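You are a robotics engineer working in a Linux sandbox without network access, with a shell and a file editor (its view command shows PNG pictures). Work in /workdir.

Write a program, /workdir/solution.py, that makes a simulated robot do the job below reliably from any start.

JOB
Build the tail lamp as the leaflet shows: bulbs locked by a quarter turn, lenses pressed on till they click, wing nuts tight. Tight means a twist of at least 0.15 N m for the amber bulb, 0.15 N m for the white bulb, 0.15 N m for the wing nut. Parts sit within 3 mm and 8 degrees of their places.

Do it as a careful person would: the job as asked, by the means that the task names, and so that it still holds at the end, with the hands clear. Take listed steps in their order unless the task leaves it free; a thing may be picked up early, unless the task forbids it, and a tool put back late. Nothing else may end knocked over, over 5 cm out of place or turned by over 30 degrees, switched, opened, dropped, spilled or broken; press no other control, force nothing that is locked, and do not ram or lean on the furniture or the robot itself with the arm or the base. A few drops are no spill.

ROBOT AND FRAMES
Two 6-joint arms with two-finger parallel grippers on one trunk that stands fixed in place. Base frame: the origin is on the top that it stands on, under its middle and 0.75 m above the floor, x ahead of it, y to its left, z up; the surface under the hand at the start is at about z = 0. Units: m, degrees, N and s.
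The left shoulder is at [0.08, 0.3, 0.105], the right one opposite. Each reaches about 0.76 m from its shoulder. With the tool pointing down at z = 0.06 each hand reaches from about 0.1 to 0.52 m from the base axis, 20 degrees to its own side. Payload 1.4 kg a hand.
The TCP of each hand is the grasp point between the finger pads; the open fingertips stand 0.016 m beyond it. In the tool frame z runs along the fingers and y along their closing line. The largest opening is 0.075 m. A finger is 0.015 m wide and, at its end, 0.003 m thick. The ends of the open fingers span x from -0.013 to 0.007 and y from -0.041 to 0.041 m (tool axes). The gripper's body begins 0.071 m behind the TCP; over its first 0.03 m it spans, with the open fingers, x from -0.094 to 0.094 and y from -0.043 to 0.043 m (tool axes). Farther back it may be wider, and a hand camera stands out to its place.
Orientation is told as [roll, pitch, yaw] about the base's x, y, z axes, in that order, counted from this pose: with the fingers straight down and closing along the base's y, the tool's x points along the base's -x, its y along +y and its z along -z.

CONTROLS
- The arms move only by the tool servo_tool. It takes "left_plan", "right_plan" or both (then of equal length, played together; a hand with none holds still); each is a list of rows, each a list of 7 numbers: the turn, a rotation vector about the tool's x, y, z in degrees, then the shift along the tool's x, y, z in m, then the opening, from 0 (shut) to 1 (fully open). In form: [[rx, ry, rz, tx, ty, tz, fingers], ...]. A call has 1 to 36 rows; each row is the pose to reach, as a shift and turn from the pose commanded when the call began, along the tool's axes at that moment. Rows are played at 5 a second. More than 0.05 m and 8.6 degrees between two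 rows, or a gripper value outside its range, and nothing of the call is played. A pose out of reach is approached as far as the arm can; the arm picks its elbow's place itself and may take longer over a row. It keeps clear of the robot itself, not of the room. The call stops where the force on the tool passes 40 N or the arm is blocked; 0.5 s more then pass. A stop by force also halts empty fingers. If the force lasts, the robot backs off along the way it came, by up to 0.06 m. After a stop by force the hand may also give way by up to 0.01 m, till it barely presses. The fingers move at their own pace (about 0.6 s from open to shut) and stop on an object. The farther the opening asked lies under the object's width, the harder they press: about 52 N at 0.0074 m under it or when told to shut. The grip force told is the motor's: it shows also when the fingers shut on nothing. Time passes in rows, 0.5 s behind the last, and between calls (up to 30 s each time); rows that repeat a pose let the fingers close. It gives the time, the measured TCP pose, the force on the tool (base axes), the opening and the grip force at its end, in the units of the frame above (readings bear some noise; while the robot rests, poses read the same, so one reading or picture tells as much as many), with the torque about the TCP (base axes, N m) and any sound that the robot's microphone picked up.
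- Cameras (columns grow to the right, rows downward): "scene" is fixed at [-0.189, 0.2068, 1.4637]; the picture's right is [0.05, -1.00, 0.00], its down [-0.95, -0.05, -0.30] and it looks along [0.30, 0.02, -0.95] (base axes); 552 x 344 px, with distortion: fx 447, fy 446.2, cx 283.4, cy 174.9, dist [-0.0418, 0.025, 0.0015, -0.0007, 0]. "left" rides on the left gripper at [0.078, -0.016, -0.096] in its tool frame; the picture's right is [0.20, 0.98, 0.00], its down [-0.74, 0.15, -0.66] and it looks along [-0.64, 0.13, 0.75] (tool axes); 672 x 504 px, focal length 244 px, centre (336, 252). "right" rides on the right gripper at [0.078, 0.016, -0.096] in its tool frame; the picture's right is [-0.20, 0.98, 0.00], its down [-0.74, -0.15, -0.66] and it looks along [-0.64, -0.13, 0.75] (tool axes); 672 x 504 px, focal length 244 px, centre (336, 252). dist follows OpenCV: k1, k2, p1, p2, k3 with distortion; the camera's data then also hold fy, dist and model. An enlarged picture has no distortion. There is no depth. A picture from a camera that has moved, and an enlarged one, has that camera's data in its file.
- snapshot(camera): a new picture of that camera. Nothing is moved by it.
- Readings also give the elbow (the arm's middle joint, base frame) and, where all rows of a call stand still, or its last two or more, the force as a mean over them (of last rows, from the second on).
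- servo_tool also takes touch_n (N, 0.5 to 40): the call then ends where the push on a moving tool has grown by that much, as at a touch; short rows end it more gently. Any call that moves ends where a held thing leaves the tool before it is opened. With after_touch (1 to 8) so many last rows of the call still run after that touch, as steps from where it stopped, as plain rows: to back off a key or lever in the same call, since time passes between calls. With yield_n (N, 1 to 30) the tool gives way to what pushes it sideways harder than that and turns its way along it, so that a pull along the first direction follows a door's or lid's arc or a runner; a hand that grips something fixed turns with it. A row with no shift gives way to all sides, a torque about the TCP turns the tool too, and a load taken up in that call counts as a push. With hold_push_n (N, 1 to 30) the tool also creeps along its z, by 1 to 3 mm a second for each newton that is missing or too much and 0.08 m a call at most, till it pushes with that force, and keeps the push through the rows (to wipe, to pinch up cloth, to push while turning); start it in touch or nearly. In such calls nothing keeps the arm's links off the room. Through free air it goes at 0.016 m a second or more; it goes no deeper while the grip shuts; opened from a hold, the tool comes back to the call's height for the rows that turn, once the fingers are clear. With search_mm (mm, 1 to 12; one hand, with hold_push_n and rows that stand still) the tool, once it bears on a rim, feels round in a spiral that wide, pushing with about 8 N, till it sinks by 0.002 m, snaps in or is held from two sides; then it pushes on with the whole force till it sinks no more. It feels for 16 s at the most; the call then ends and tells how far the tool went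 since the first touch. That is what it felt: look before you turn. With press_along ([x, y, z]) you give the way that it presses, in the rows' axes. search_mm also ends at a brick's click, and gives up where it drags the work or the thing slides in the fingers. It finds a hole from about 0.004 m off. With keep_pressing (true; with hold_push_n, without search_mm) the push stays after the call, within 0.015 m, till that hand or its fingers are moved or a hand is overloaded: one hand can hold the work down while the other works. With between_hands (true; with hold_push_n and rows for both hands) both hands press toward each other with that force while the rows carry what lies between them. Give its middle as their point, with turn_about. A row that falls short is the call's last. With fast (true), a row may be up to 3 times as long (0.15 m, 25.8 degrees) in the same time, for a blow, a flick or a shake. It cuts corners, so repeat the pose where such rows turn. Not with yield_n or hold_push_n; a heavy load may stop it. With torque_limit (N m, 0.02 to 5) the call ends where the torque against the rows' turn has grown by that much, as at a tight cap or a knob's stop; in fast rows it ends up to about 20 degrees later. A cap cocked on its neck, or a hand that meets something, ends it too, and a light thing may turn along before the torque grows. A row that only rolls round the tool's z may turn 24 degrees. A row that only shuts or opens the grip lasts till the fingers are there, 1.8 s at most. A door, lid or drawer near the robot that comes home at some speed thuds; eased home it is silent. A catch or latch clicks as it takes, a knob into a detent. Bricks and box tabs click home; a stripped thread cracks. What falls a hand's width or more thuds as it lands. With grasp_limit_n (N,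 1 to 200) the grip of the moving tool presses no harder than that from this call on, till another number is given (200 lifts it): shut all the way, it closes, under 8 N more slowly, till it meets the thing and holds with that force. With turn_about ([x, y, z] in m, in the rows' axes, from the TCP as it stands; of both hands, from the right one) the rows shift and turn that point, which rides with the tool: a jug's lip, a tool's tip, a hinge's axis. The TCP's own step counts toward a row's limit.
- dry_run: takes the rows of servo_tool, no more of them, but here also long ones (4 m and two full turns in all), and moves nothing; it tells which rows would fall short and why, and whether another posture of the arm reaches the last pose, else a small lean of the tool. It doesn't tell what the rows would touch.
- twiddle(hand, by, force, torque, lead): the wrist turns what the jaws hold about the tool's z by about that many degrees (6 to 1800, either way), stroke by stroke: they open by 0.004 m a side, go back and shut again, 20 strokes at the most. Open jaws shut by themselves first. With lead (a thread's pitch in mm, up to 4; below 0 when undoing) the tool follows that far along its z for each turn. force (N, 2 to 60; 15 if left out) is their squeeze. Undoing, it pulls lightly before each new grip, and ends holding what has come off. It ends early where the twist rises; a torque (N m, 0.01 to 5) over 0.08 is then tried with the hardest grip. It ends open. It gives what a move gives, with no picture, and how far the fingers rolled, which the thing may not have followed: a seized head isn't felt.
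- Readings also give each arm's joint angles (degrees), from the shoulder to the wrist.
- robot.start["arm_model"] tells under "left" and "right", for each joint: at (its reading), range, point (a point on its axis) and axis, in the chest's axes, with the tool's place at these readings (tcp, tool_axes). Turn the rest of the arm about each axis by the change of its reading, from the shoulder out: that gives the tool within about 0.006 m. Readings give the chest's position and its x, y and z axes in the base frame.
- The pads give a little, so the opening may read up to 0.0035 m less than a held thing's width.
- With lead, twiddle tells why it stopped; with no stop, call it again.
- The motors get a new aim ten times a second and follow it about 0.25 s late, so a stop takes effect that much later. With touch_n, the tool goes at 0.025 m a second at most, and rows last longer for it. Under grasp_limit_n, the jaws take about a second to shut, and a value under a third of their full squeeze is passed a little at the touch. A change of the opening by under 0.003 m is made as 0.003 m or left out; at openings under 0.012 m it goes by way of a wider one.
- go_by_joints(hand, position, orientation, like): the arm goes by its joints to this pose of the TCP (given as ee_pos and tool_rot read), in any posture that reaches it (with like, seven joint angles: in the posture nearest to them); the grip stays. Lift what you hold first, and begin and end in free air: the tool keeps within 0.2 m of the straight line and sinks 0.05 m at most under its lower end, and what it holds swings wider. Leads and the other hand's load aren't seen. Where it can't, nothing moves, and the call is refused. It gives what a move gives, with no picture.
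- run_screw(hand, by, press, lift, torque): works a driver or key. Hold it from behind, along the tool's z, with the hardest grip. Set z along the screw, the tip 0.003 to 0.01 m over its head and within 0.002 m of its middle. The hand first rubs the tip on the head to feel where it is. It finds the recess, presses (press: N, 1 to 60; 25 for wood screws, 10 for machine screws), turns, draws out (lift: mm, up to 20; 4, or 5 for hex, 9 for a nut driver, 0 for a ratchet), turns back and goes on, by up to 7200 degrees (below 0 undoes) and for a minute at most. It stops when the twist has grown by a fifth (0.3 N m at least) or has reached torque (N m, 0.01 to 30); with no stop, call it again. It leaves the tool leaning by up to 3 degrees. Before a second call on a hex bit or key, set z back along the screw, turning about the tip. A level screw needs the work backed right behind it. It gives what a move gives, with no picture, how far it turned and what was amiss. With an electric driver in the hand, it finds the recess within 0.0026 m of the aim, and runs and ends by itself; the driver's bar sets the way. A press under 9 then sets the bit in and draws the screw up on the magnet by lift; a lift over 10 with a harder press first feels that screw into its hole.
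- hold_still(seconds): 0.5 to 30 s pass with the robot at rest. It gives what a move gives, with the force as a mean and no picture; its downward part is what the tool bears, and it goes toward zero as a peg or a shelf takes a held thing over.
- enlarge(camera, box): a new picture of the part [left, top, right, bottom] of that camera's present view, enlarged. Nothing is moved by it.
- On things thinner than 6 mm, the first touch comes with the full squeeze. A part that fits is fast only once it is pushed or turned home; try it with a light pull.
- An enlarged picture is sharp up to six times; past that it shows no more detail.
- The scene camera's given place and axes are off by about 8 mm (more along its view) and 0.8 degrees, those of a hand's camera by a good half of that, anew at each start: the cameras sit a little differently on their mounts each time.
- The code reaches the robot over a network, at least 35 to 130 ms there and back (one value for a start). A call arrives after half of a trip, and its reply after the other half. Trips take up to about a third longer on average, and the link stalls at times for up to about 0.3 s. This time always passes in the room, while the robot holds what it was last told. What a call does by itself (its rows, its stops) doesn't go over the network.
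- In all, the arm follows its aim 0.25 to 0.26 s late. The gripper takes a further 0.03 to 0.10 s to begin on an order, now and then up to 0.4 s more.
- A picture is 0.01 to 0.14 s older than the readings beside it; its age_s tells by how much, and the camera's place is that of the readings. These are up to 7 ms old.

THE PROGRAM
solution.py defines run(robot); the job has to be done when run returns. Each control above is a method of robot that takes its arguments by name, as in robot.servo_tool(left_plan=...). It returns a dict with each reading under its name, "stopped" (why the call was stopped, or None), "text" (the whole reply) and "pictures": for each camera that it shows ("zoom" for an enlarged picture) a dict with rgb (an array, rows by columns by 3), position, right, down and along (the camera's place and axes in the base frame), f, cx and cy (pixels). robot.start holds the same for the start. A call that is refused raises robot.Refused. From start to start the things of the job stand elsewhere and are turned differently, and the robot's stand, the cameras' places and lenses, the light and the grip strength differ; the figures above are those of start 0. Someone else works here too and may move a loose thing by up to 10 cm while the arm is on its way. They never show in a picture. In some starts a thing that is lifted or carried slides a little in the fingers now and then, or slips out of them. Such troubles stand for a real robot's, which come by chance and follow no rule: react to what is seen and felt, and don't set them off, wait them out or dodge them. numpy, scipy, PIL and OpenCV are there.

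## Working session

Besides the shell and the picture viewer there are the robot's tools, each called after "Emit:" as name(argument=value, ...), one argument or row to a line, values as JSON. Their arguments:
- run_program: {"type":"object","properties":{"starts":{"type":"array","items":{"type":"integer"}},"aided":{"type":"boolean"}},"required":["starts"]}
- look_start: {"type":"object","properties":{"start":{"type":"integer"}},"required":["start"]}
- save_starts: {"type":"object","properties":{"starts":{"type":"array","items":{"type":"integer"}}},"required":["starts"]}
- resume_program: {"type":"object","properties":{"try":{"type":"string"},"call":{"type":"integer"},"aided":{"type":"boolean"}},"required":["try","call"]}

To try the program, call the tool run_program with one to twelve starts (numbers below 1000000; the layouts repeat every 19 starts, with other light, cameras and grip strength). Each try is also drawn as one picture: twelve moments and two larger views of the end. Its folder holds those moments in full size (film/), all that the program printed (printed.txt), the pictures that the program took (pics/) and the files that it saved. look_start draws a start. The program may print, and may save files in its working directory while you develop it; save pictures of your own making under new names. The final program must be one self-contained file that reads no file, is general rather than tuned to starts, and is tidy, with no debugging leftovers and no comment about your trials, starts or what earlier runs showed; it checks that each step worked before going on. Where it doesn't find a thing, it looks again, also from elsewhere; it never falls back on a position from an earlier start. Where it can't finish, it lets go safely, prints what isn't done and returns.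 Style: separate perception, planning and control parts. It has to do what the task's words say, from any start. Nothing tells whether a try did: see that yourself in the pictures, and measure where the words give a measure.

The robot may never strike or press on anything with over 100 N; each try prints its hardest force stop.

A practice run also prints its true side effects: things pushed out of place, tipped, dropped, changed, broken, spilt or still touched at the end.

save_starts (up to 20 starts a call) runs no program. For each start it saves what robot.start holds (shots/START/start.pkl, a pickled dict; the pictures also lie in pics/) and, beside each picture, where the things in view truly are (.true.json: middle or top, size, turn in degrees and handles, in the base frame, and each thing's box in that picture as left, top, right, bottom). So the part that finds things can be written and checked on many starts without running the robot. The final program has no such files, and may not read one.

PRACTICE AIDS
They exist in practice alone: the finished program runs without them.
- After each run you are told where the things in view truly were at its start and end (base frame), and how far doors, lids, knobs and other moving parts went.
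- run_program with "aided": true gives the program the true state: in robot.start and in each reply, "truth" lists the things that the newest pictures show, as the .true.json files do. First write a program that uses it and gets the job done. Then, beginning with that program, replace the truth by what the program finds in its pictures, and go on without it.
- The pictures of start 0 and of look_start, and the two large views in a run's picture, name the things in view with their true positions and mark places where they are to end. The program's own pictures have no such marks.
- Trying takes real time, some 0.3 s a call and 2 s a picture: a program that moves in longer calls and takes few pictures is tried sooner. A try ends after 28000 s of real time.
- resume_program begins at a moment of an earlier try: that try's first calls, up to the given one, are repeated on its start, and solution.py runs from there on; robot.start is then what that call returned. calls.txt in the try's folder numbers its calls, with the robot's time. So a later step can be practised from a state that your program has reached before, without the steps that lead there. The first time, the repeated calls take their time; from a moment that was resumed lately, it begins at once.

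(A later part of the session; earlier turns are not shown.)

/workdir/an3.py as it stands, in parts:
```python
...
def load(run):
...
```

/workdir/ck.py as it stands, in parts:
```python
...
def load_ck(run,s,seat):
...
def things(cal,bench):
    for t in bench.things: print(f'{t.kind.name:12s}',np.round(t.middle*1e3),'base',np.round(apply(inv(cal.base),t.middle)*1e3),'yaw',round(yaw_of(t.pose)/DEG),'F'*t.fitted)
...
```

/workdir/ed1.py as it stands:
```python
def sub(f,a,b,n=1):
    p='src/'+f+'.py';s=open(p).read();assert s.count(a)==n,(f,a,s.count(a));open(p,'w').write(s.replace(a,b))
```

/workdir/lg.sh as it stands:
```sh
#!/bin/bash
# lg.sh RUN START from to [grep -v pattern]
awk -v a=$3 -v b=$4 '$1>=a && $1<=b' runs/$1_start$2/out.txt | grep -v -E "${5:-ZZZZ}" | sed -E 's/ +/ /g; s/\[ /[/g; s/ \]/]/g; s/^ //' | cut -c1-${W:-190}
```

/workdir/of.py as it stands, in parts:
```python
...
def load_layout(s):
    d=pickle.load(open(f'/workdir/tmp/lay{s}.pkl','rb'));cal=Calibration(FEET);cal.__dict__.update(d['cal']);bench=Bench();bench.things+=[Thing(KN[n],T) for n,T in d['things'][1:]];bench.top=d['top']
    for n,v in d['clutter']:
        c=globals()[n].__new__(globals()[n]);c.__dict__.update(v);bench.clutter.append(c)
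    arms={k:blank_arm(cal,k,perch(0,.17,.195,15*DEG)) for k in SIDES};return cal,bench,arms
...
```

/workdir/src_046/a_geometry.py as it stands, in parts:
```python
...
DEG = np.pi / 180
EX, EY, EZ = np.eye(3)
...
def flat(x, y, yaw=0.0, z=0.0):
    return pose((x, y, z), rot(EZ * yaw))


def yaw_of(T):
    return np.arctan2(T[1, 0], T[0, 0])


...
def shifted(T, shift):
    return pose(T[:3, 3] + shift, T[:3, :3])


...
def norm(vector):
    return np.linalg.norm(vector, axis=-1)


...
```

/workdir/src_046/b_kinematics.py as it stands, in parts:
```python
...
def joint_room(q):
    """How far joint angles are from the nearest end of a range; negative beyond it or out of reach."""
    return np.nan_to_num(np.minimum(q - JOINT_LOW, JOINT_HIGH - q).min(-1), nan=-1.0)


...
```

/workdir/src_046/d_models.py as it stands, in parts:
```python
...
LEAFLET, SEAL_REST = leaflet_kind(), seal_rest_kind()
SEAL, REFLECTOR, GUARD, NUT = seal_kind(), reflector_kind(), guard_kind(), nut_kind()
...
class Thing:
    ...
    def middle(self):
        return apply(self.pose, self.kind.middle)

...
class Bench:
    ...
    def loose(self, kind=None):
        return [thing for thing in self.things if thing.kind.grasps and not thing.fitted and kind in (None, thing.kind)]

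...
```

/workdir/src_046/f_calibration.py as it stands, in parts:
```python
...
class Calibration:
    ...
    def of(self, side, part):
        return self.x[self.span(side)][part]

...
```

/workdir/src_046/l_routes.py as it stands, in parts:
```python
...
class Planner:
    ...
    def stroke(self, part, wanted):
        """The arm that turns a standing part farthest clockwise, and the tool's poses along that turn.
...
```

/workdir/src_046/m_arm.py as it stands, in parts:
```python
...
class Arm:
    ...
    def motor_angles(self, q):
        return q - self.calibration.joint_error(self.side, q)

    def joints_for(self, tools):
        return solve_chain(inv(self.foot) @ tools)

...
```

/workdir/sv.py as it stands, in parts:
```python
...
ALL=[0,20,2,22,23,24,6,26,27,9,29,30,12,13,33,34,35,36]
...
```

View /workdir/runs/047_start79/film.png

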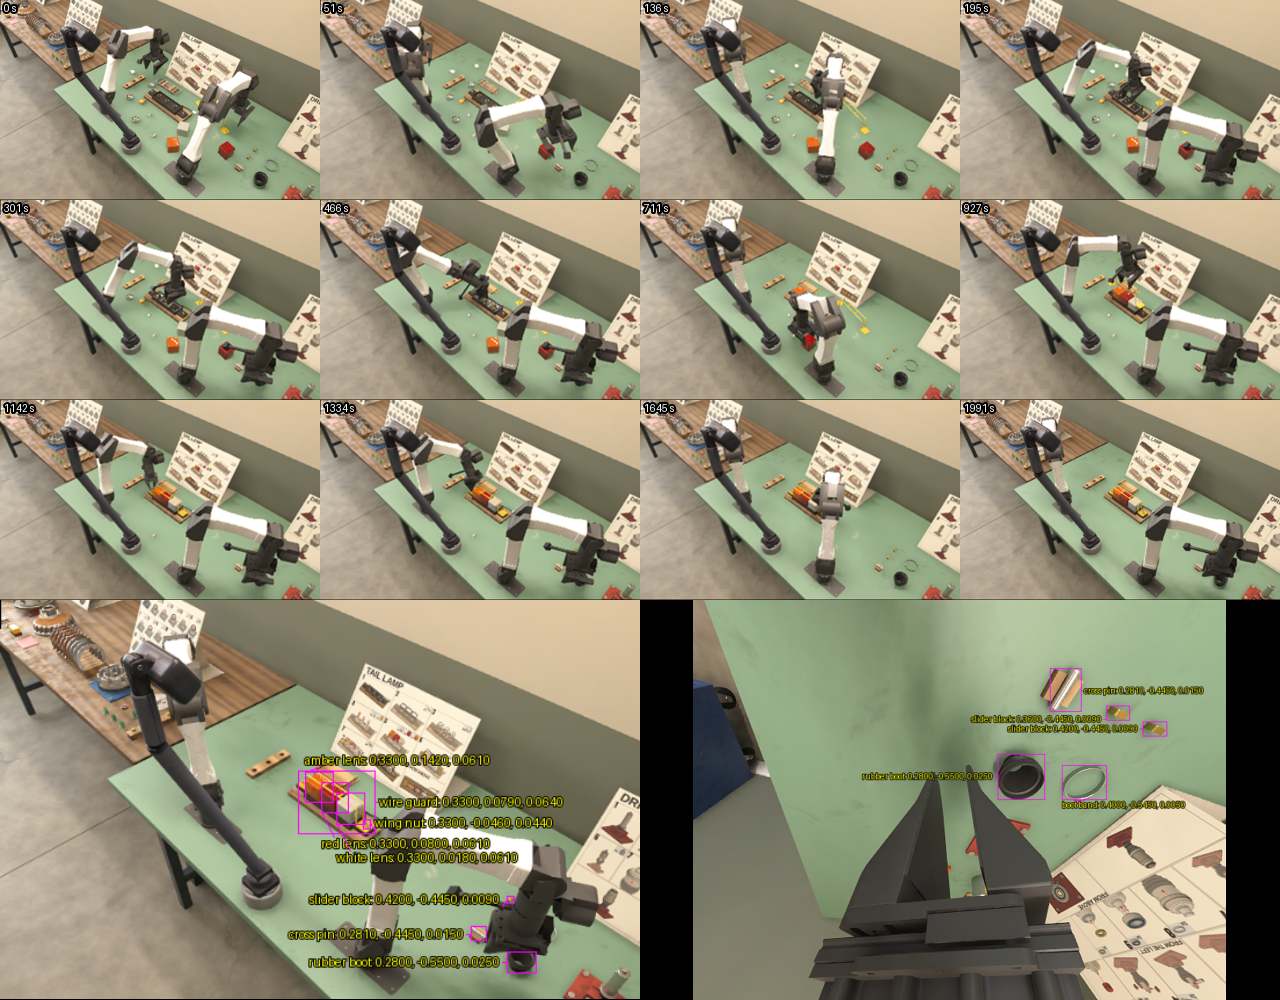

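```bash
cd /workdir && W=200 ./lg.sh 047 71 825 856 'settle|xxxx' | cut -c1-200 | head -50; cat src/f_calibration.py src/b_kinematics.py
```

```text
827 1350.7 close_on left wing nut[0 126 46] . 30 -> None
827 1350.7 ST close_on l tcp [-1.8 123.4 58.8] w 12.1 slack [-0.2 0.3 0.3 -0.3 0.3 -0.3] F [1.1 0.5 0.4] T [-0.05 0.06 -0.02]
832 1363.0 stroke wing nut[0 126 46] wing nut y0.126 3.142 -> (left False)
835 1371.2 fit housing 112 0.71 [-0.08 -0.33 -0.36 2.15 0.39 -0.71]
836 1371.2 fit wing_nut 118 0.84 [0. 0. 7.74 -3.59 0.81 0.39]
836 1371.2 measure_heading left wing nut[0 126 46] -> 0.1351
839 1376.6 close_on left wing nut[0 126 46] . 30 -> None
839 1376.6 ST close_on l tcp [-3.6 125.4 57.4] w 12.1 slack [0.3 0. 0.2 -0.5 0.1 -0.] F [1.9 -3.1 1.] T [0.15 0.12 0.06]
844 1388.3 stroke wing nut[0 126 45] wing nut y0.126 3.142 -> (left False)
844 1388.3 !! stroke the place is out of reach
844 1388.3 !! fasten the place is out of reach
844 1388.3 >> recover wing nut y0.126
847 1392.8 back_off left -> None
847 1392.8 ST back_off l tcp [-0.7 130.8 99.8] w 19.9 slack [0.1 -1.2 -1.5 1.3 -0. 0.1] F [-1.1 -0.5 -3.2] T [-0.05 -0.09 0.]
847 1392.8 >> reconsider wing nut[0 126 45] wing nut y0.126
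850 1399.1 fit housing 158 0.94 [0.01 0.11 -0.03 -0.15 0.17 0.43]
851 1399.1 fit wing_nut 122 0.36 [0. 0. 28.15 -0.12 0.13 0.85]
851 1399.1 fit wing_nut 122 0.25 [0. 0. 22.9 -0.06 0.24 2.84]
851 1399.1 fit wing_nut 122 0.27 [0. 0. 6.54 -0.04 0.24 2.68]
851 1399.1 fit wing_nut 124 0.26 [0. 0. -15.95 -0.51 0.95 2.22]
851 1399.1 fit wing_nut 124 0.21 [0. 0. -28.02 -0.28 0.62 2.43]
851 1399.1 fit wing_nut 124 0.38 [0. 0. -10.3 0.03 0.15 0.75]
851 1399.1 fit wing_nut 124 0.39 [0. 0. -25.33 0.32 -0.21 0.7]
851 1399.1 fit wing_nut 105 0.45 [0. 0. 17.2 0.19 -0.11 0.72]
851 1399.1 fit wing_nut 106 0.43 [0. 0. 2.4 0.21 -0.14 0.72]
851 1399.1 fit wing_nut 106 0.43 [0. 0. -12.55 0.21 -0.14 0.73]
851 1399.1 fit wing_nut 111 0.41 [0. 0. 20.14 0. 0.18 0.77]
851 1399.1 fit wing_nut 121 0.25 [0. 0. 20.87 0.42 -0.39 4.23]
851 1399.1 inspect left wing nut[0 126 45] 0.003 -> None
854 1407.6 fit housing 323 0.93 [0.03 0.13 0.09 0.37 0.59 -0.23]
855 1407.6 fit wing_nut 128 0.76 [0. 0. 4.79 -0.03 -0.39 -0.02]
855 1407.6 fit wing_nut 128 0.77 [0. 0. -10.19 -0.03 -0.39 -0.01]
855 1407.6 fit wing_nut 128 0.77 [0. 0. -25.16 -0.03 -0.39 -0.02]
855 1407.6 fit wing_nut 128 0.44 [0. 0. -17.57 -0.18 -0.58 -0.72]
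855 1407.6 fit wing_nut 130 0.43 [0. 0. 6.73 -0.14 -0.52 -0.56]
855 1407.6 fit wing_nut 130 0.42 [0. 0. -7.32 -0.16 -0.55 -0.68]
855 1407.6 fit wing_nut 128 0.41 [0. 0. -14.89 -0.15 -0.54 -0.59]
855 1407.6 fit wing_nut 128 0.39 [0. 0. -0.58 -0.15 -0.54 -0.58]
855 1407.6 fit wing_nut 128 0.44 [0. 0. 3.02 -0.14 -0.54 -0.66]
855 1407.6 fit wing_nut 128 0.45 [0. 0. -7.88 -0.13 -0.5 -0.6]
855 1407.6 fit wing_nut 127 0.5 [0. 0. 21.34 -0.16 -0.57 -0.63]
855 1407.6 fit wing_nut 128 0.76 [0. 0. 19.77 -0.03 -0.39 -0.03]
855 1407.6 inspect left wing nut[0 126 45] 0.003 -> [-0. -0. -90.5 -0. 125.6 36.5]
855 1407.6 >> fasten wing nut[0 126 45] wing nut y0.126
855 1407.6 !! stroke the place is out of reach
855 1407.6 !! fasten the place is out of reach
855 1407.6 >> recover wing nut y0.126
856 1410.2 back_off left -> None
856 1410.2 ST back_off l tcp [1. 126.5 155.] w 19.9 slack [0. -0.1 0.1 -0. -0. -0.] F [-1.3 0.6 -1.9] T [-0.03 -0.06 -0.01]
856 1410.2 >> reconsider wing nut[0 126 45] wing nut y0.126


# ======================================================================================
# Perception: where the arms, their cameras and the housing truly are
# ======================================================================================

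def weight_torques(q):
    """Rough torques of the arm's own weight on its joints."""
    T, points, axes = chain(q)
    masses = [(points[1:3].mean(0), 1.3, 2), (points[2:4].mean(0), 0.9, 3), (points[4], 0.85, 4),
              (apply(T, (-0.04, 0, -0.09)), 0.7, 6)]
    return sum((np.cross(at - points, -9.81 * mass * EZ) * axes).sum(1) * (np.arange(6) < carried_by)
               for at, mass, carried_by in masses)


class Calibration:
    """Estimates the errors of both arms and the robot's place in the housing's frame.

    An arm has 20 unknowns: joint offsets, sag per N m, the tilt of its foot and a step of its camera mount.
    The last three unknowns are the x, y and yaw of the robot's base.
    """

    OFFSET, SAG, TILT, CAMERA = slice(0, 6), slice(6, 12), slice(12, 14), slice(14, 20)
    USUAL = np.r_[np.zeros(6), np.array([0, 0.03, 0.01, 0.42, 0.4, 0]) * DEG, 0, -0.9 * DEG, np.zeros(6)]
    SPREAD = np.r_[np.array([1.5, 1.2, 1.2, 1.8, 2.2, 3.0]) * DEG, np.array([0.01, 0.04, 0.05, 0.15, 0.2, 0.01]) * DEG,
                   0.3 * DEG, 0.6 * DEG, [0.4 * DEG] * 3, [4.5 * MM] * 3]
    PLAY = np.array([0.35, 0.05, 0.03, 0.05, 0.12, 0.11])
    SCATTER = np.r_[[0.15 * DEG] * 3, [0.7 * MM] * 3]

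    def __init__(self, feet):
        self.feet = feet
        self.prior = np.r_[self.USUAL, self.USUAL, np.zeros(3)]
        self.spread = np.r_[self.SPREAD, self.SPREAD, 0.015, 0.015, 3 * DEG]
        self.x = self.prior.copy()
        self.covariance = np.diag(self.spread ** 2)
        self.sightings, self.fingertips = [], {}

    @staticmethod
    def span(side):
        return slice(20 * SIDES.index(side), 20 * SIDES.index(side) + 20)

    def of(self, side, part):
        return self.x[self.span(side)][part]

    @property
    def base(self):
        return flat(*self.x[40:])

    def start_from(self, base):
        self.sightings = []
        self.prior[40:] = *base[:2, 3], yaw_of(base)
        self.x = self.prior.copy()
        self.solve()

    def foot(self, side):
        return self.base @ pose(self.feet[side], rot(np.r_[self.of(side, self.TILT), 0]))

    def fixed_blocks(self):
        """The robot's trunk and the feet of its arms."""
        return ([piece.placed(self.base) for piece in ROBOT_BLOCKS]
                + [piece.placed(self.foot(side)) for side in SIDES for piece in FOOT_BLOCKS])

    def mount(self, side):
        return nudged(MOUNT[side], self.of(side, self.CAMERA))

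    def joint_error(self, side, q):
        return self.of(side, self.OFFSET) + self.of(side, self.SAG) * weight_torques(q)

    def true_joints(self, side, reading, aim):
        return reading + self.joint_error(side, reading) - self.PLAY * np.clip(aim - reading, -1.2 * DEG, 1.2 * DEG)

    def camera(self, side, reading, aim):
        """The camera's pose and its steps per unknown."""
        q, foot, mount = self.true_joints(side, reading, aim), self.foot(side), self.mount(side)
        tool = foot @ chain(q)[0]
        camera = tool @ mount
        joints = np.kron(np.eye(2), foot[:3, :3]) @ jacobian(q, mount[:3, 3])
        level = self.base[:3, :2].T
        tilts = np.c_[level, np.cross(level, camera[:3, 3] - foot[:3, 3])].T
        J = np.zeros((6, len(self.x)))
        J[:, self.span(side)] = np.c_[joints, joints * weight_torques(reading), tilts, np.kron(np.eye(2), tool[:3, :3])]
        J[3, 40] = J[4, 41] = 1
        J[:, 42] = np.r_[EZ, np.cross(EZ, camera[:3, 3] - self.base[:3, 3])]
        return camera, J

    def doubt(self, side, reading, aim):
        """The steps by which the camera may be off."""
        J = self.camera(side, reading, aim)[1]
        return np.linalg.cholesky(J @ self.covariance @ J.T + np.diag(2 * self.SCATTER) ** 2)

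    def add_sighting(self, side, reading, aim, camera, information):
        """Takes in a camera pose that was measured against the housing."""
        covariance = np.linalg.inv(information + np.eye(6)) + np.diag(self.SCATTER ** 2)
        self.sightings.append((side, reading, aim, camera, np.linalg.inv(covariance)))
        self.solve()

    def add_fingertips(self, side, mount, information):
        """Takes in a camera mount that was measured against the fingers."""
        floor = np.diag(np.r_[[0.3 * DEG] * 3, [0.3 * MM] * 3] ** 2)
        self.fingertips[side] = mount, np.linalg.inv(np.linalg.inv(information + np.eye(6)) + floor)
        self.solve()

    def residuals(self):
        for side, reading, aim, seen, weight in self.sightings:
            camera, J = self.camera(side, reading, aim)
            yield difference(seen, camera), J, weight
        for side, (mount, weight) in self.fingertips.items():
            J = np.zeros((6, len(self.x)))
            J[:, self.span(side)][:, self.CAMERA] = np.eye(6)
            yield difference(mount, self.mount(side)), J, weight

    def solve(self):
        for robust in (False, True, True) if len(self.sightings) < 20 else (True,):
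            A, b = np.diag(self.spread ** -2.0), (self.prior - self.x) / self.spread ** 2
            for error, J, weight in self.residuals():
                weight = weight / (1 + robust * error @ weight @ error / 25)
                A += J.T @ weight @ J
                b += J.T @ weight @ error
            self.covariance = np.linalg.inv(A)
            self.x += self.covariance @ b


# ======================================================================================
# The arms' kinematics
# ======================================================================================

SHOULDER = np.array([0.02, 0.0, 0.105])
UPPER_ARM = np.array([0.0, 0.0, 0.264])
FOREARM = np.array([0.245, 0.0, 0.06])
WRIST = np.array([0.0, 0.0, -0.074])
TOOL = np.array([0.044, 0.0, 0.1662])
JOINT_LOW = np.array([-148, -88, 2, -88, -88, -118]) * DEG
JOINT_HIGH = np.array([148, 118, 175, 88, 88, 118]) * DEG
JOINT_SIGN = {"left": np.array([-1, 1, 1, 1, 1, -1]), "right": np.array([1, 1, 1, 1, -1, 1])}
JOINT_ZERO = np.array([0, 0, 0, 0, 90, 0])
MOUNT = {
    "left": pose((0.0781, -0.0164, -0.096), rot(EZ * -11.7 * DEG) @ rot(EY * -41.05 * DEG) @ rot(EZ * 90 * DEG)),
    "right": pose((0.0781, 0.016, -0.0955), rot(EZ * 11.7 * DEG) @ rot(EY * -41.05 * DEG) @ rot(EZ * 90 * DEG)),
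}


def chain(q):
    """Tool poses, joint points and joint axes for joint angles q (..., 6), in the frame of the arm's foot."""
    q = np.asarray(q, float)
    swing = axis_turns(2, q[..., 0])
    upper = swing @ axis_turns(1, q[..., 1])
    fore = upper @ axis_turns(1, q[..., 2] - np.pi / 2)
    hand = fore @ axis_turns(1, q[..., 3] - np.pi / 2)
    tool = hand @ axis_turns(0, q[..., 4]) @ TOOL_DOWN @ axis_turns(2, q[..., 5])
    shoulder = swing @ SHOULDER
    elbow = shoulder + upper @ UPPER_ARM
    bend = elbow + fore @ FOREARM
    wrist = bend + hand @ WRIST
    T = np.zeros(q.shape[:-1] + (4, 4))
    T[..., :3, :3], T[..., :3, 3], T[..., 3, 3] = tool, wrist + tool @ TOOL, 1
    across = swing[..., 1]
    points = np.stack([0 * shoulder, shoulder, elbow, bend, wrist, wrist], -2)
    axes = np.stack([swing[..., 2], across, across, across, hand[..., 0], tool[..., 2]], -2)
    return T, points, axes


def solve_chain(T):
    """Joint angles (..., 6) for tool poses in the frame of the arm's foot; NaN where too far."""
    wrist = T[..., :3, 3] - T[..., :3, :3] @ TOOL
    swing = np.arctan2(wrist[..., 1], wrist[..., 0])
    M = axis_turns(2, -swing) @ T[..., :3, :3] @ TOOL_DOWN
    pitch = np.arctan2(M[..., 0, 2], M[..., 2, 2])
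    lean = -np.arcsin(np.clip(M[..., 1, 2], -1, 1))
    roll = -np.arctan2(M[..., 1, 0], M[..., 1, 1])
    r = norm(wrist[..., :2]) - SHOULDER[0] - WRIST[2] * np.sin(pitch)
    z = wrist[..., 2] - SHOULDER[2] - WRIST[2] * np.cos(pitch)
    a, b = UPPER_ARM[2], norm(FOREARM)
    cosine = (r * r + z * z - a * a - b * b) / (2 * a * b)
    fold = np.arccos(np.where(np.abs(cosine) < 1, cosine, np.nan))
    shoulder = np.arctan2(r, z) - np.arctan2(b * np.sin(fold), a + b * np.cos(fold))
    elbow = fold + np.arctan2(FOREARM[2], FOREARM[0])
    return np.stack([swing, shoulder, elbow, pitch + np.pi - shoulder - elbow, lean, roll], -1)


def joint_room(q):
    """How far joint angles are from the nearest end of a range; negative beyond it or out of reach."""
    return np.nan_to_num(np.minimum(q - JOINT_LOW, JOINT_HIGH - q).min(-1), nan=-1.0)


def jacobian(q, point=None):
    """Turn and shift (6 x 6) of a point riding with the tool per radian of each joint, in the foot's frame."""
    T, points, axes = chain(q)
    at = T[:3, 3] if point is None else apply(T, point)
    return np.vstack([axes.T, np.cross(axes, at - points).T])
```

```bash
cd /workdir && cat ck.py && cat > t70.py <<'E'
from ck import *
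cal,bench,arms,pl=load_ck('047',71,11)
print(np.round(cal.of('left',cal.OFFSET)/DEG,1))
part=bench.loose(NUT)[0];part.pose=flat(0,.126,-90.5*DEG,.0365);part.fitted=True
a,w=pl.stroke(part,np.pi);q=a.joints_for(shifted(w[0],EZ*.017));print(a.side,np.round(q/DEG,1),np.round(a.motor_angles(q)/DEG,1))
E
python3 t70.py; W=200 ./lg.sh 047 77 462 476 'settle|fit ' | cut -c1-220 | head -20;  W=200 ./lg.sh 047 79 715 760 'settle' | cut -c1-220 | head -60
```

```text
"""load a checkpoint offline: cal,bench,arms,planner=load_ck(run,start,seat)"""
from of import *
import zlib,io,glob
ALLK={k.name:k for k in STOCK+[LAMP]}
def load_ck(run,s,seat):
    g={}
    for k in ALLK.values():
        g['k'+k.name]=k
        for i,gr in enumerate(k.grasps): g[f'g{k.name}{i}']=gr
    for c in(Calibration,Arm,Bench,Thing,Load,Block,Solid,Grasp,Patch): g['c'+c.__name__]=c
    g['robot']=None
    class Up(pickle.Unpickler):
        def persistent_load(s,k): return g[k]
    f=glob.glob(f'/workdir/runs/{run}_start{s}/ck_*_seat{seat}.bin')[0]
    d=Up(io.BytesIO(zlib.decompress(open(f,'rb').read()))).load();cl=[]
    for n,v in d['bench']['clutter']:
        c=g['c'+n].__new__(g['c'+n]);c.__dict__.update({a:(np.float64(x) if a=='aside' else x) for a,x in v.items()});cl.append(c)
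    d['bench']['clutter']=cl
    cal=Calibration(FEET);cal.__dict__.update(d['cal']);bench=Bench();bench.__dict__.update(d['bench']);arms={}
    for h in SIDES:
        a=Arm.__new__(Arm);a.__dict__.update(d['arms'][h]);a.calibration=cal;arms[h]=a
    return cal,bench,arms,Planner(bench,cal,arms)
def things(cal,bench):
    for t in bench.things: print(f'{t.kind.name:12s}',np.round(t.middle*1e3),'base',np.round(apply(inv(cal.base),t.middle)*1e3),'yaw',round(yaw_of(t.pose)/DEG),'F'*t.fitted)
if __name__=='__main__':
    ims=[]
    for a in sys.argv[2:]:
        s,seat=a.split(':');cal,bench,arms,pl=load_ck(sys.argv[1],s,seat);things(cal,bench);ims.append(plot(cal,bench,.002))
    grid(ims,2)
[ 0.4  0.   1.8 -0.5 -0.9 -4. ]
left [ -28.9    9.5  107.7   63.6   -1.4 -118.5] [ -29.3    9.   105.9   64.2   -0.6 -114.5]
464 765.6 review . . -> ()
465 765.6 next_move -> HOP amber lens[-151 -232 25] right g2 final=True cost 2.0 to [0. 0. 180. 0. 62. 40.] q [42. -8. 137. 66. -7. -29.]
465 765.6 >> perform HOP amber lens[-151 -232 25] right g2 final=True cost 2.0 to [0. 0. 180. 0. 62. 40.] q [42. -8. 137. 66. -7. -29.] amber lens y0.062
470 773.5 come_down right amber lens[-152 -232 25] [97.6 -135.9 12.9 -151.7 -232.4 42.4] 0.075 -> None
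470 773.5 ST come_down r tcp [-151.4 -233.4 42.9] w 75.0 slack [-0.1 0.3 0.2 -0.2 -0.3 -0.3] F [-1. 1.2 1.1] T [0.01 0.01 -0.05]
471 775.3 close_on right amber lens[-152 -232 25] . 45 -> None
471 775.3 ST close_on r tcp [-151.8 -232.7 42.8] w 55.2 slack [-0.4 0.2 0.3 -0.3 -0.3 -0.3] F [-0.6 -0.5 0.1] T [-0.03 0.04 -0.02]
472 777.2 !! perform the place is out of reach
472 777.2 >> recover amber lens y0.062
476 782.0 back_off right -> None
476 782.0 ST back_off r tcp [-151. -232.5 108.5] w 55.2 slack [-0.3 -0.9 -1.1 0.9 0. -0.] F [-0.1 -0.4 -3.5] T [0.05 -0.07 0.03] load [-0.1 -0.1 71.2 -150.6 -231.8 65.6] raw 66.9 rawtcp 109.7
717 1053.1 >> fasten wing nut[0 126 50] wing nut y0.126
719 1054.7 fit housing 169 0.88 [0.02 0.1 -0.13 0.11 -0.57 0.48]
720 1054.7 fit wing_nut 77 0.74 [0. 0. 0.81 0.04 0.25 0.53]
720 1054.7 measure_heading left wing nut[0 126 50] -> 0.01409
723 1059.6 close_on left wing nut[0 126 50] . 30 -> None
723 1059.6 ST close_on l tcp [-1.9 125. 61.8] w 12.3 slack [0.2 0.3 0.3 -0.4 0.3 0.2] F [-1.6 -0.9 0.] T [0.08 0.03 0.07]
728 1071.7 stroke wing nut[0 126 49] wing nut y0.126 3.142 -> (left False)
731 1079.2 fit housing 173 0.76 [0.11 -0. -0.02 0.58 0.1 0.52]
732 1079.2 fit wing_nut 74 0.65 [0. 0. -6.63 -0.01 0.26 0.37]
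732 1079.2 measure_heading left wing nut[0 126 49] -> -0.1157
737 1087.5 !! close_on the fingers closed to 2 mm on the wing nut
737 1087.5 !! stroke the fingers closed to 2 mm on the wing nut
737 1087.5 !! fasten the fingers closed to 2 mm on the wing nut
737 1087.5 >> recover wing nut y0.126
742 1093.8 back_off left -> None
742 1093.8 ST back_off l tcp [1. 118.9 128.] w 20.2 slack [-0.2 -1.3 -1.1 0.7 0.2 -0.1] F [-0.4 0.6 -3.7] T [0. -0.06 0.02]
742 1093.8 >> reconsider wing nut[0 126 49] wing nut y0.126
744 1097.4 fit housing 308 0.94 [-0.04 -0.03 -0.07 -0.23 -0.06 0.5]
745 1097.4 fit wing_nut 125 0.64 [0. 0. 1.51 -0. -0.1 0.57]
745 1097.4 fit wing_nut 129 0.53 [0. 0. 4.43 0.08 -0.15 0.53]
745 1097.4 fit wing_nut 129 0.53 [0. 0. -10.36 0.12 -0.17 0.47]
745 1097.4 fit wing_nut 129 0.53 [0. 0. -25.22 0.13 -0.17 0.45]
745 1097.4 fit wing_nut 128 0.39 [0. 0. -17.7 0.09 -0.19 0.48]
745 1097.4 fit wing_nut 120 0.41 [0. 0. 0.73 0.13 -0.2 0.47]
745 1097.4 fit wing_nut 120 0.42 [0. 0. -13.3 0.23 -0.23 0.32]
745 1097.4 fit wing_nut 117 0.38 [0. 0. -7.32 0.14 -0.2 0.44]
745 1097.4 fit wing_nut 118 0.39 [0. 0. 9.95 0.13 -0.2 0.43]
745 1097.4 fit wing_nut 123 0.46 [0. 0. 18.43 0.08 -0.18 0.5]
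745 1097.4 fit wing_nut 122 0.49 [0. 0. 19.19 0.1 -0.16 0.5]
745 1097.4 fit wing_nut 125 0.62 [0. 0. 16.3 -0.05 -0.1 0.64]
745 1097.4 inspect left wing nut[0 126 49] 0.003 -> [-0. -0. -123. -0. 125.9 41.1]
745 1097.4 >> fasten wing nut[0 126 50] wing nut y0.126
747 1102.4 fit housing 176 0.81 [0.1 0.07 0.04 0.65 0.38 0.36]
748 1102.4 fit wing_nut 86 0.73 [0. 0. 0.38 -0.11 0.17 0.18]
748 1102.4 measure_heading left wing nut[0 126 50] -> 0.006585
751 1107.1 close_on left wing nut[0 126 50] . 30 -> None
751 1107.1 ST close_on l tcp [-1.8 124.7 61.6] w 12.3 slack [-0.5 0. 0.2 -0.2 0.3 -0.4] F [2.5 0. 1.6] T [0.05 0.21 -0.05]
756 1118.8 stroke wing nut[0 126 49] wing nut y0.126 3.142 -> (left False)
759 1126.7 fit housing 172 0.83 [0.07 0.13 -0.07 0.32 -0.39 0.39]
760 1126.7 fit wing_nut 89 0.65 [0. 0. -7.77 -0.38 0.19 0.08]
760 1126.7 measure_heading left wing nut[0 126 49] -> -0.1356
```

```bash
cd /workdir && cat > e9.py <<'E'
from ed1 import sub
sub('n_hands','if not joint_room(goal) > 0:','if not joint_room(arm.motor_angles(goal)) > 0:')
E
python3 e9.py; grep -n "joint_room" src/*.py; ls runs/044*/ runs/040_start56 | head -40
```

```text
src/b_kinematics.py:60:def joint_room(q):
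src/k_paths.py:35:        return np.minimum(joint_room(q - self.offset), np.nan_to_num(q[..., 2] - 22 * DEG, nan=-1))
src/n_hands.py:47:        if not joint_room(arm.motor_angles(goal)) > 0:
runs/040_start56:
calls.txt
ck_0073_seat0.bin
film
film.png
out.txt
pics
printed.txt
r0077.jpg
r0078.jpg
r0082.jpg
r0088.jpg
r0089.jpg
r0092.jpg
r0093.jpg
r0096.jpg
r0097.jpg
r0102.jpg
r0103.jpg
r0114.jpg
r0115.jpg
r0118.jpg
r0119.jpg
r0122.jpg
r0123.jpg
r0126.jpg
r0127.jpg
r0130.jpg
r0131.jpg
r0134.jpg
r0135.jpg
r0138.jpg
r0139.jpg
r0142.jpg
r0143.jpg
rec.pkl
solution.py

runs/044_start56/:
pics
```

```bash
cd /workdir
ls runs/044_start56/pics; ls runs/046_start56/ | head -8; python3 ck.py 040 56:0
```

```text
000_left.json
000_left.png
000_right.json
000_right.png
000_scene.json
000_scene.png
calls.txt
film
film.png
out.txt
pics
printed.txt
r0092.jpg
r0093.jpg
housing      [15. -5. 23.] base [283. -92.  23.] yaw 0 
leaflet      [273.   5. 132.] base [460.  96. 132.] yaw 0 
guard        [ 119. -138.   32.] base [ 450. -114.   32.] yaw 177 
bulb holder  [ -2. 296.   8.] base [ 59. 110.   8.] yaw 0 
seal rest    [125. 115.   6.] base [277.  70.   6.] yaw 0 
seal         [125. 114.  14.] base [278.  70.  14.] yaw 0 
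amber lens   [-132. -283.   25.] base [ 374. -394.   25.] yaw 14 
red lens     [  83. -343.   25.] base [ 569. -285.   25.] yaw 62 
white lens   [   9. -240.   25.] base [ 444. -264.   25.] yaw 72 
reflector    [ -73. -204.    7.] base [ 360. -296.    7.] yaw 0 
reflector    [-137.   70.    7.] base [ 123. -146.    7.] yaw 0 
reflector    [-76. 177.   7.] base [ 90. -26.   7.] yaw 0 
white bulb   [  6. 333.  11.] base [ 39. 142.  11.] yaw 30 
white bulb   [126. 270.  11.] base [169. 181.  11.] yaw 138 
wing nut     [-205.  -37.    6.] base [ 149. -269.    6.] yaw -153 
wing nut     [-105. -113.    7.] base [ 273. -253.    7.] yaw -135 
```

View /workdir/tmp/a.png

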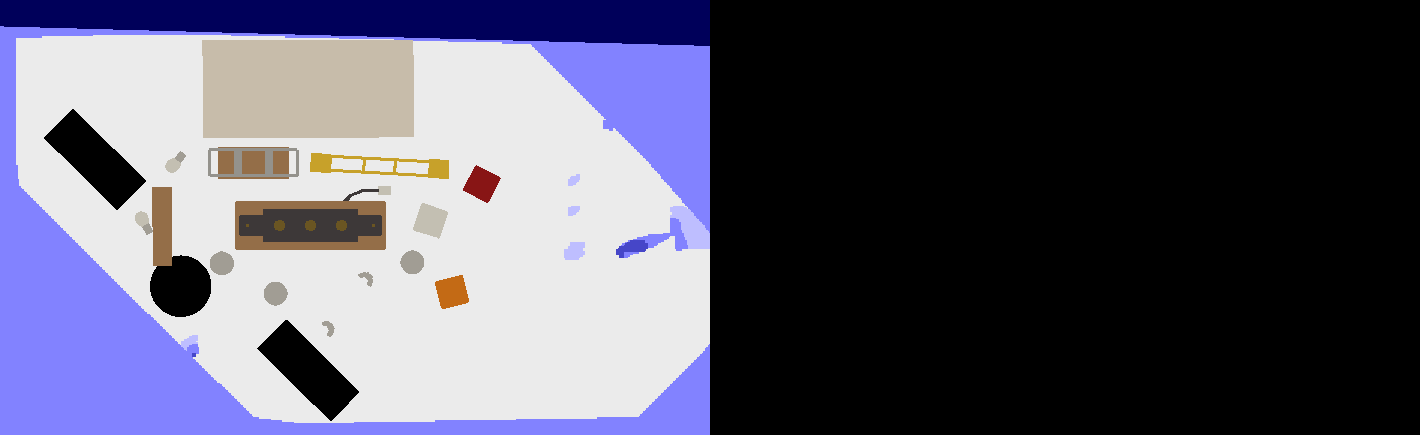

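```bash
cd /workdir && ls runs/046_start56/pics | head -40; python3 - <<'E'
import cv2,numpy as np
a=cv2.imread('runs/046_start56/film/00_0s.png');print(a.shape)
b=cv2.imread('runs/044_start56/pics/000_scene.png');print(b.shape)
b=cv2.resize(b[180:344,170:400],None,fx=4,fy=4,interpolation=cv2.INTER_CUBIC)
cv2.imwrite('tmp/a.png',b);cv2.imwrite('tmp/b.png',cv2.resize(a,None,fx=2,fy=2,interpolation=cv2.INTER_CUBIC))
E
```

```text
000_left.json
000_left.png
000_right.json
000_right.png
000_scene.json
000_scene.png
001_left.json
001_left.png
002_right.json
002_right.png
012_left.json
012_left.png
014_left.json
014_left.png
016_left.json
016_left.png
019_left.json
019_left.png
021_left.json
021_left.png
024_left.json
024_left.png
028_left.json
028_left.png
030_left.json
030_left.png
032_left.json
032_left.png
035_left.json
035_left.png
037_left.json
037_left.png
040_left.json
040_left.png
045_right.json
045_right.png
047_right.json
047_right.png
050_right.json
050_right.png
(400, 640, 3)
(344, 552, 3)
```

View /workdir/tmp/b.png

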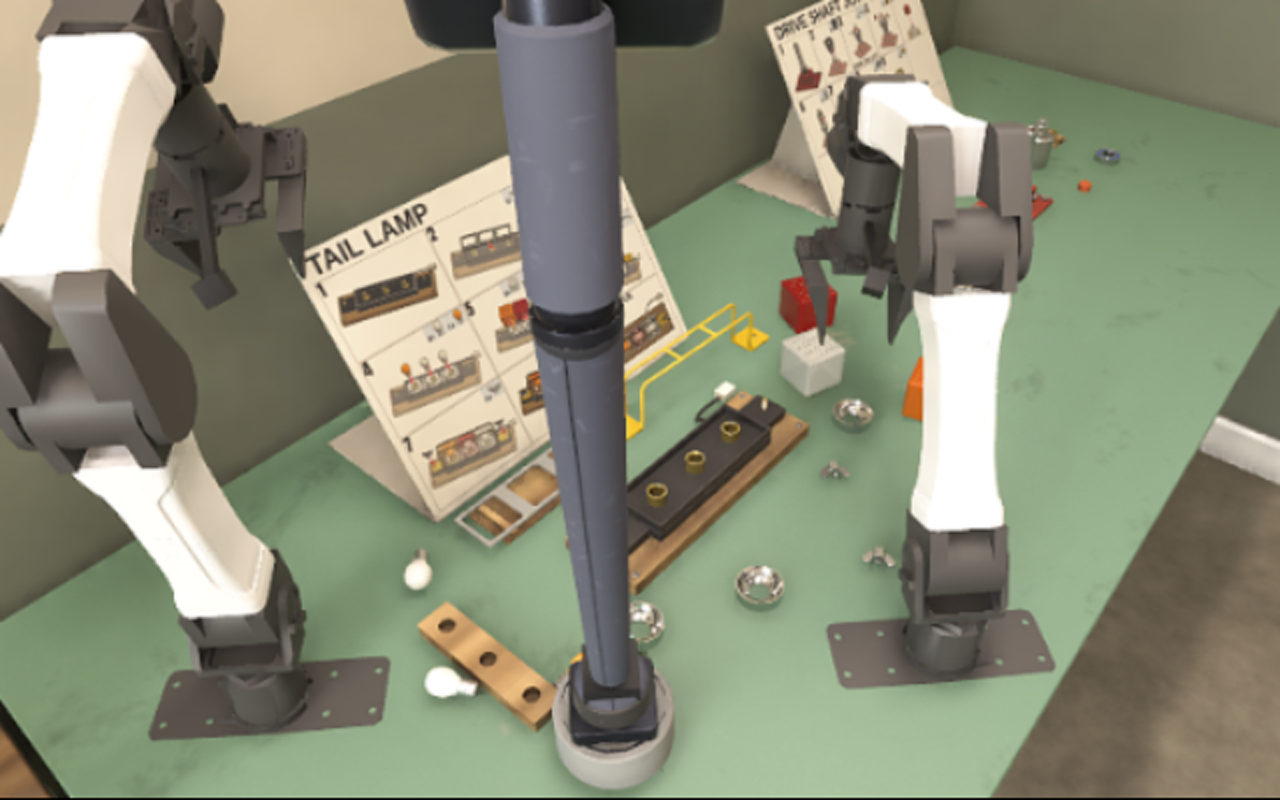

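```bash
cd /workdir && python3 - <<'E'
import cv2,numpy as np,json,glob
out=[]
for f in sorted(glob.glob('runs/046_start56/pics/*.json')):
    d=json.load(open(f))
    if 'scene' in f or 'zoom' in f: continue
    p=np.array([.055,.031,.011])-d['position'];z=p@d['along']
    if z<=0: continue
    u,v=d['cx']+d['f']*(p@d['right'])/z,d['cy']+d['f']*(p@d['down'])/z
    if 30<u<640 and 30<v<470: out.append((np.linalg.norm(p),f,u,v))
out.sort();ims=[]
for r,f,u,v in out[:6]:
    a=cv2.imread(f.replace('.json','.png'));h=int(.09*244/r)
    a=cv2.copyMakeBorder(a,h,h,h,h,0)[int(v):int(v)+2*h,int(u):int(u)+2*h];ims.append(cv2.resize(a,(420,420),interpolation=cv2.INTER_CUBIC));print(f,round(r,3))
cv2.imwrite('tmp/a.png',np.vstack([np.hstack(ims[:3]),np.hstack(ims[3:6])]))
E
```

```text
runs/046_start56/pics/344_right.json 0.18
runs/046_start56/pics/232_right.json 0.181
runs/046_start56/pics/320_left.json 0.206
runs/046_start56/pics/101_right.json 0.372
runs/046_start56/pics/089_left.json 0.381
runs/046_start56/pics/012_left.json 0.399
```

View /workdir/tmp/a.png

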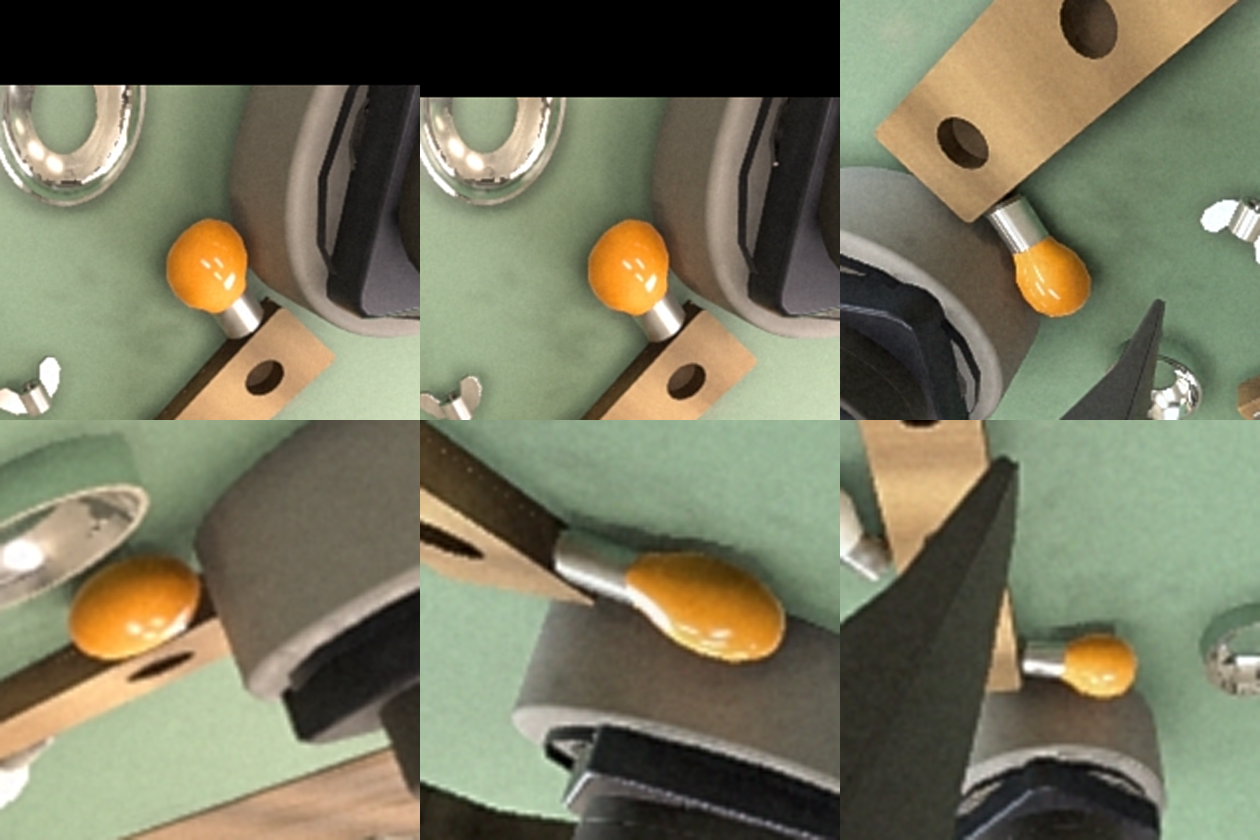

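```bash
cd /workdir && cat > t71.py <<'E'
from of import *
rows={}
for s in ALL:
    cal,bench,arms=load_layout(s);b=cal.base
    print(s%19,'base',np.round(b[:2,3]*1e3),round(yaw_of(b)/DEG),end=' | ')
    for t in bench.things[1:]:
        rows.setdefault(t.kind.name,[]).append((s%19,*np.round(t.middle[:2]*1e3).astype(int).tolist(),round(yaw_of(t.pose)/DEG)))
        if t.kind is LEAFLET: print('leaf',np.round(t.middle[:2]*1e3),round(yaw_of(t.pose)/DEG))
for k,v in rows.items():
    a=np.array(v);print(k,len(a),'x',a[:,1].min(),a[:,1].max(),'y',a[:,2].min(),a[:,2].max())
im=np.full((700,1300,3),255,np.uint8);col={'guard':(0,200,200),'reflector':(120,120,120),'amber bulb':(0,140,255),'white bulb':(255,0,0),'amber lens':(0,100,200),'red lens':(0,0,220),'white lens':(200,200,0),'wing nut':(0,130,0)}
cv2.rectangle(im,(650-150,350-48),(650+150,350+48),(0,0,0))
for k,v in rows.items():
    for s,x,y,_ in v:
        if k in col: cv2.circle(im,(650-y,350-x),12 if 'lens' in k else 7,col[k],-1 if 'lens' not in k else 2);cv2.putText(im,str(s),(650-y+6,350-x-6),0,.35,(0,0,0))
cv2.imwrite('tmp/a.png',im)
E
python3 t71.py
```

```text
0 base [-331. -277.] 0 | leaf [286. -33.] 1
1 base [-327.   18.] 0 | leaf [275. -70.] 0
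2 base [-318.   20.] -1 | leaf [281.  10.] 1
3 base [-333.  -81.] 0 | leaf [295.  -1.] 0
4 base [-329.  -75.] 0 | leaf [289. -11.] 0
5 base [-336.  -81.] -1 | leaf [281.  94.] -2
6 base [-184.  224.] -45 | leaf [293.   1.] 0
7 base [-316.  -79.] -1 | leaf [278.  24.] 2
8 base [-325.   20.] -1 | leaf [277.  83.] -1
9 base [-323. -278.] -1 | leaf [281.  35.] -1
10 base [-336.  118.] 1 | leaf [288.  61.] 1
11 base [-325.  -79.] 0 | leaf [276.  -1.] -1
12 base [-319.  -81.] 1 | leaf [285.  55.] 1
13 base [-324.  117.] 0 | leaf [286. -12.] -2
14 base [-323.   21.] 0 | leaf [278. -53.] -2
15 base [-336.  -81.] 3 | leaf [275. -17.] 1
16 base [-332.  120.] 0 | leaf [275. -48.] -1
17 base [-333.   14.] 1 | leaf [281.  11.] 2
leaflet 18 x 275 295 y -70 94
guard 18 x 15 202 y -335 -23
bulb holder 18 x -2 3 y 292 297
seal rest 18 x 126 129 y 112 116
seal 18 x 125 129 y 114 131
amber lens 18 x -274 -25 y -422 -124
red lens 18 x -66 144 y -449 -225
white lens 18 x -139 27 y -294 -128
reflector 54 x -223 181 y -75 427
amber bulb 18 x -236 17 y 56 439
white bulb 36 x -139 220 y 137 414
wing nut 36 x -263 -78 y -228 62
```

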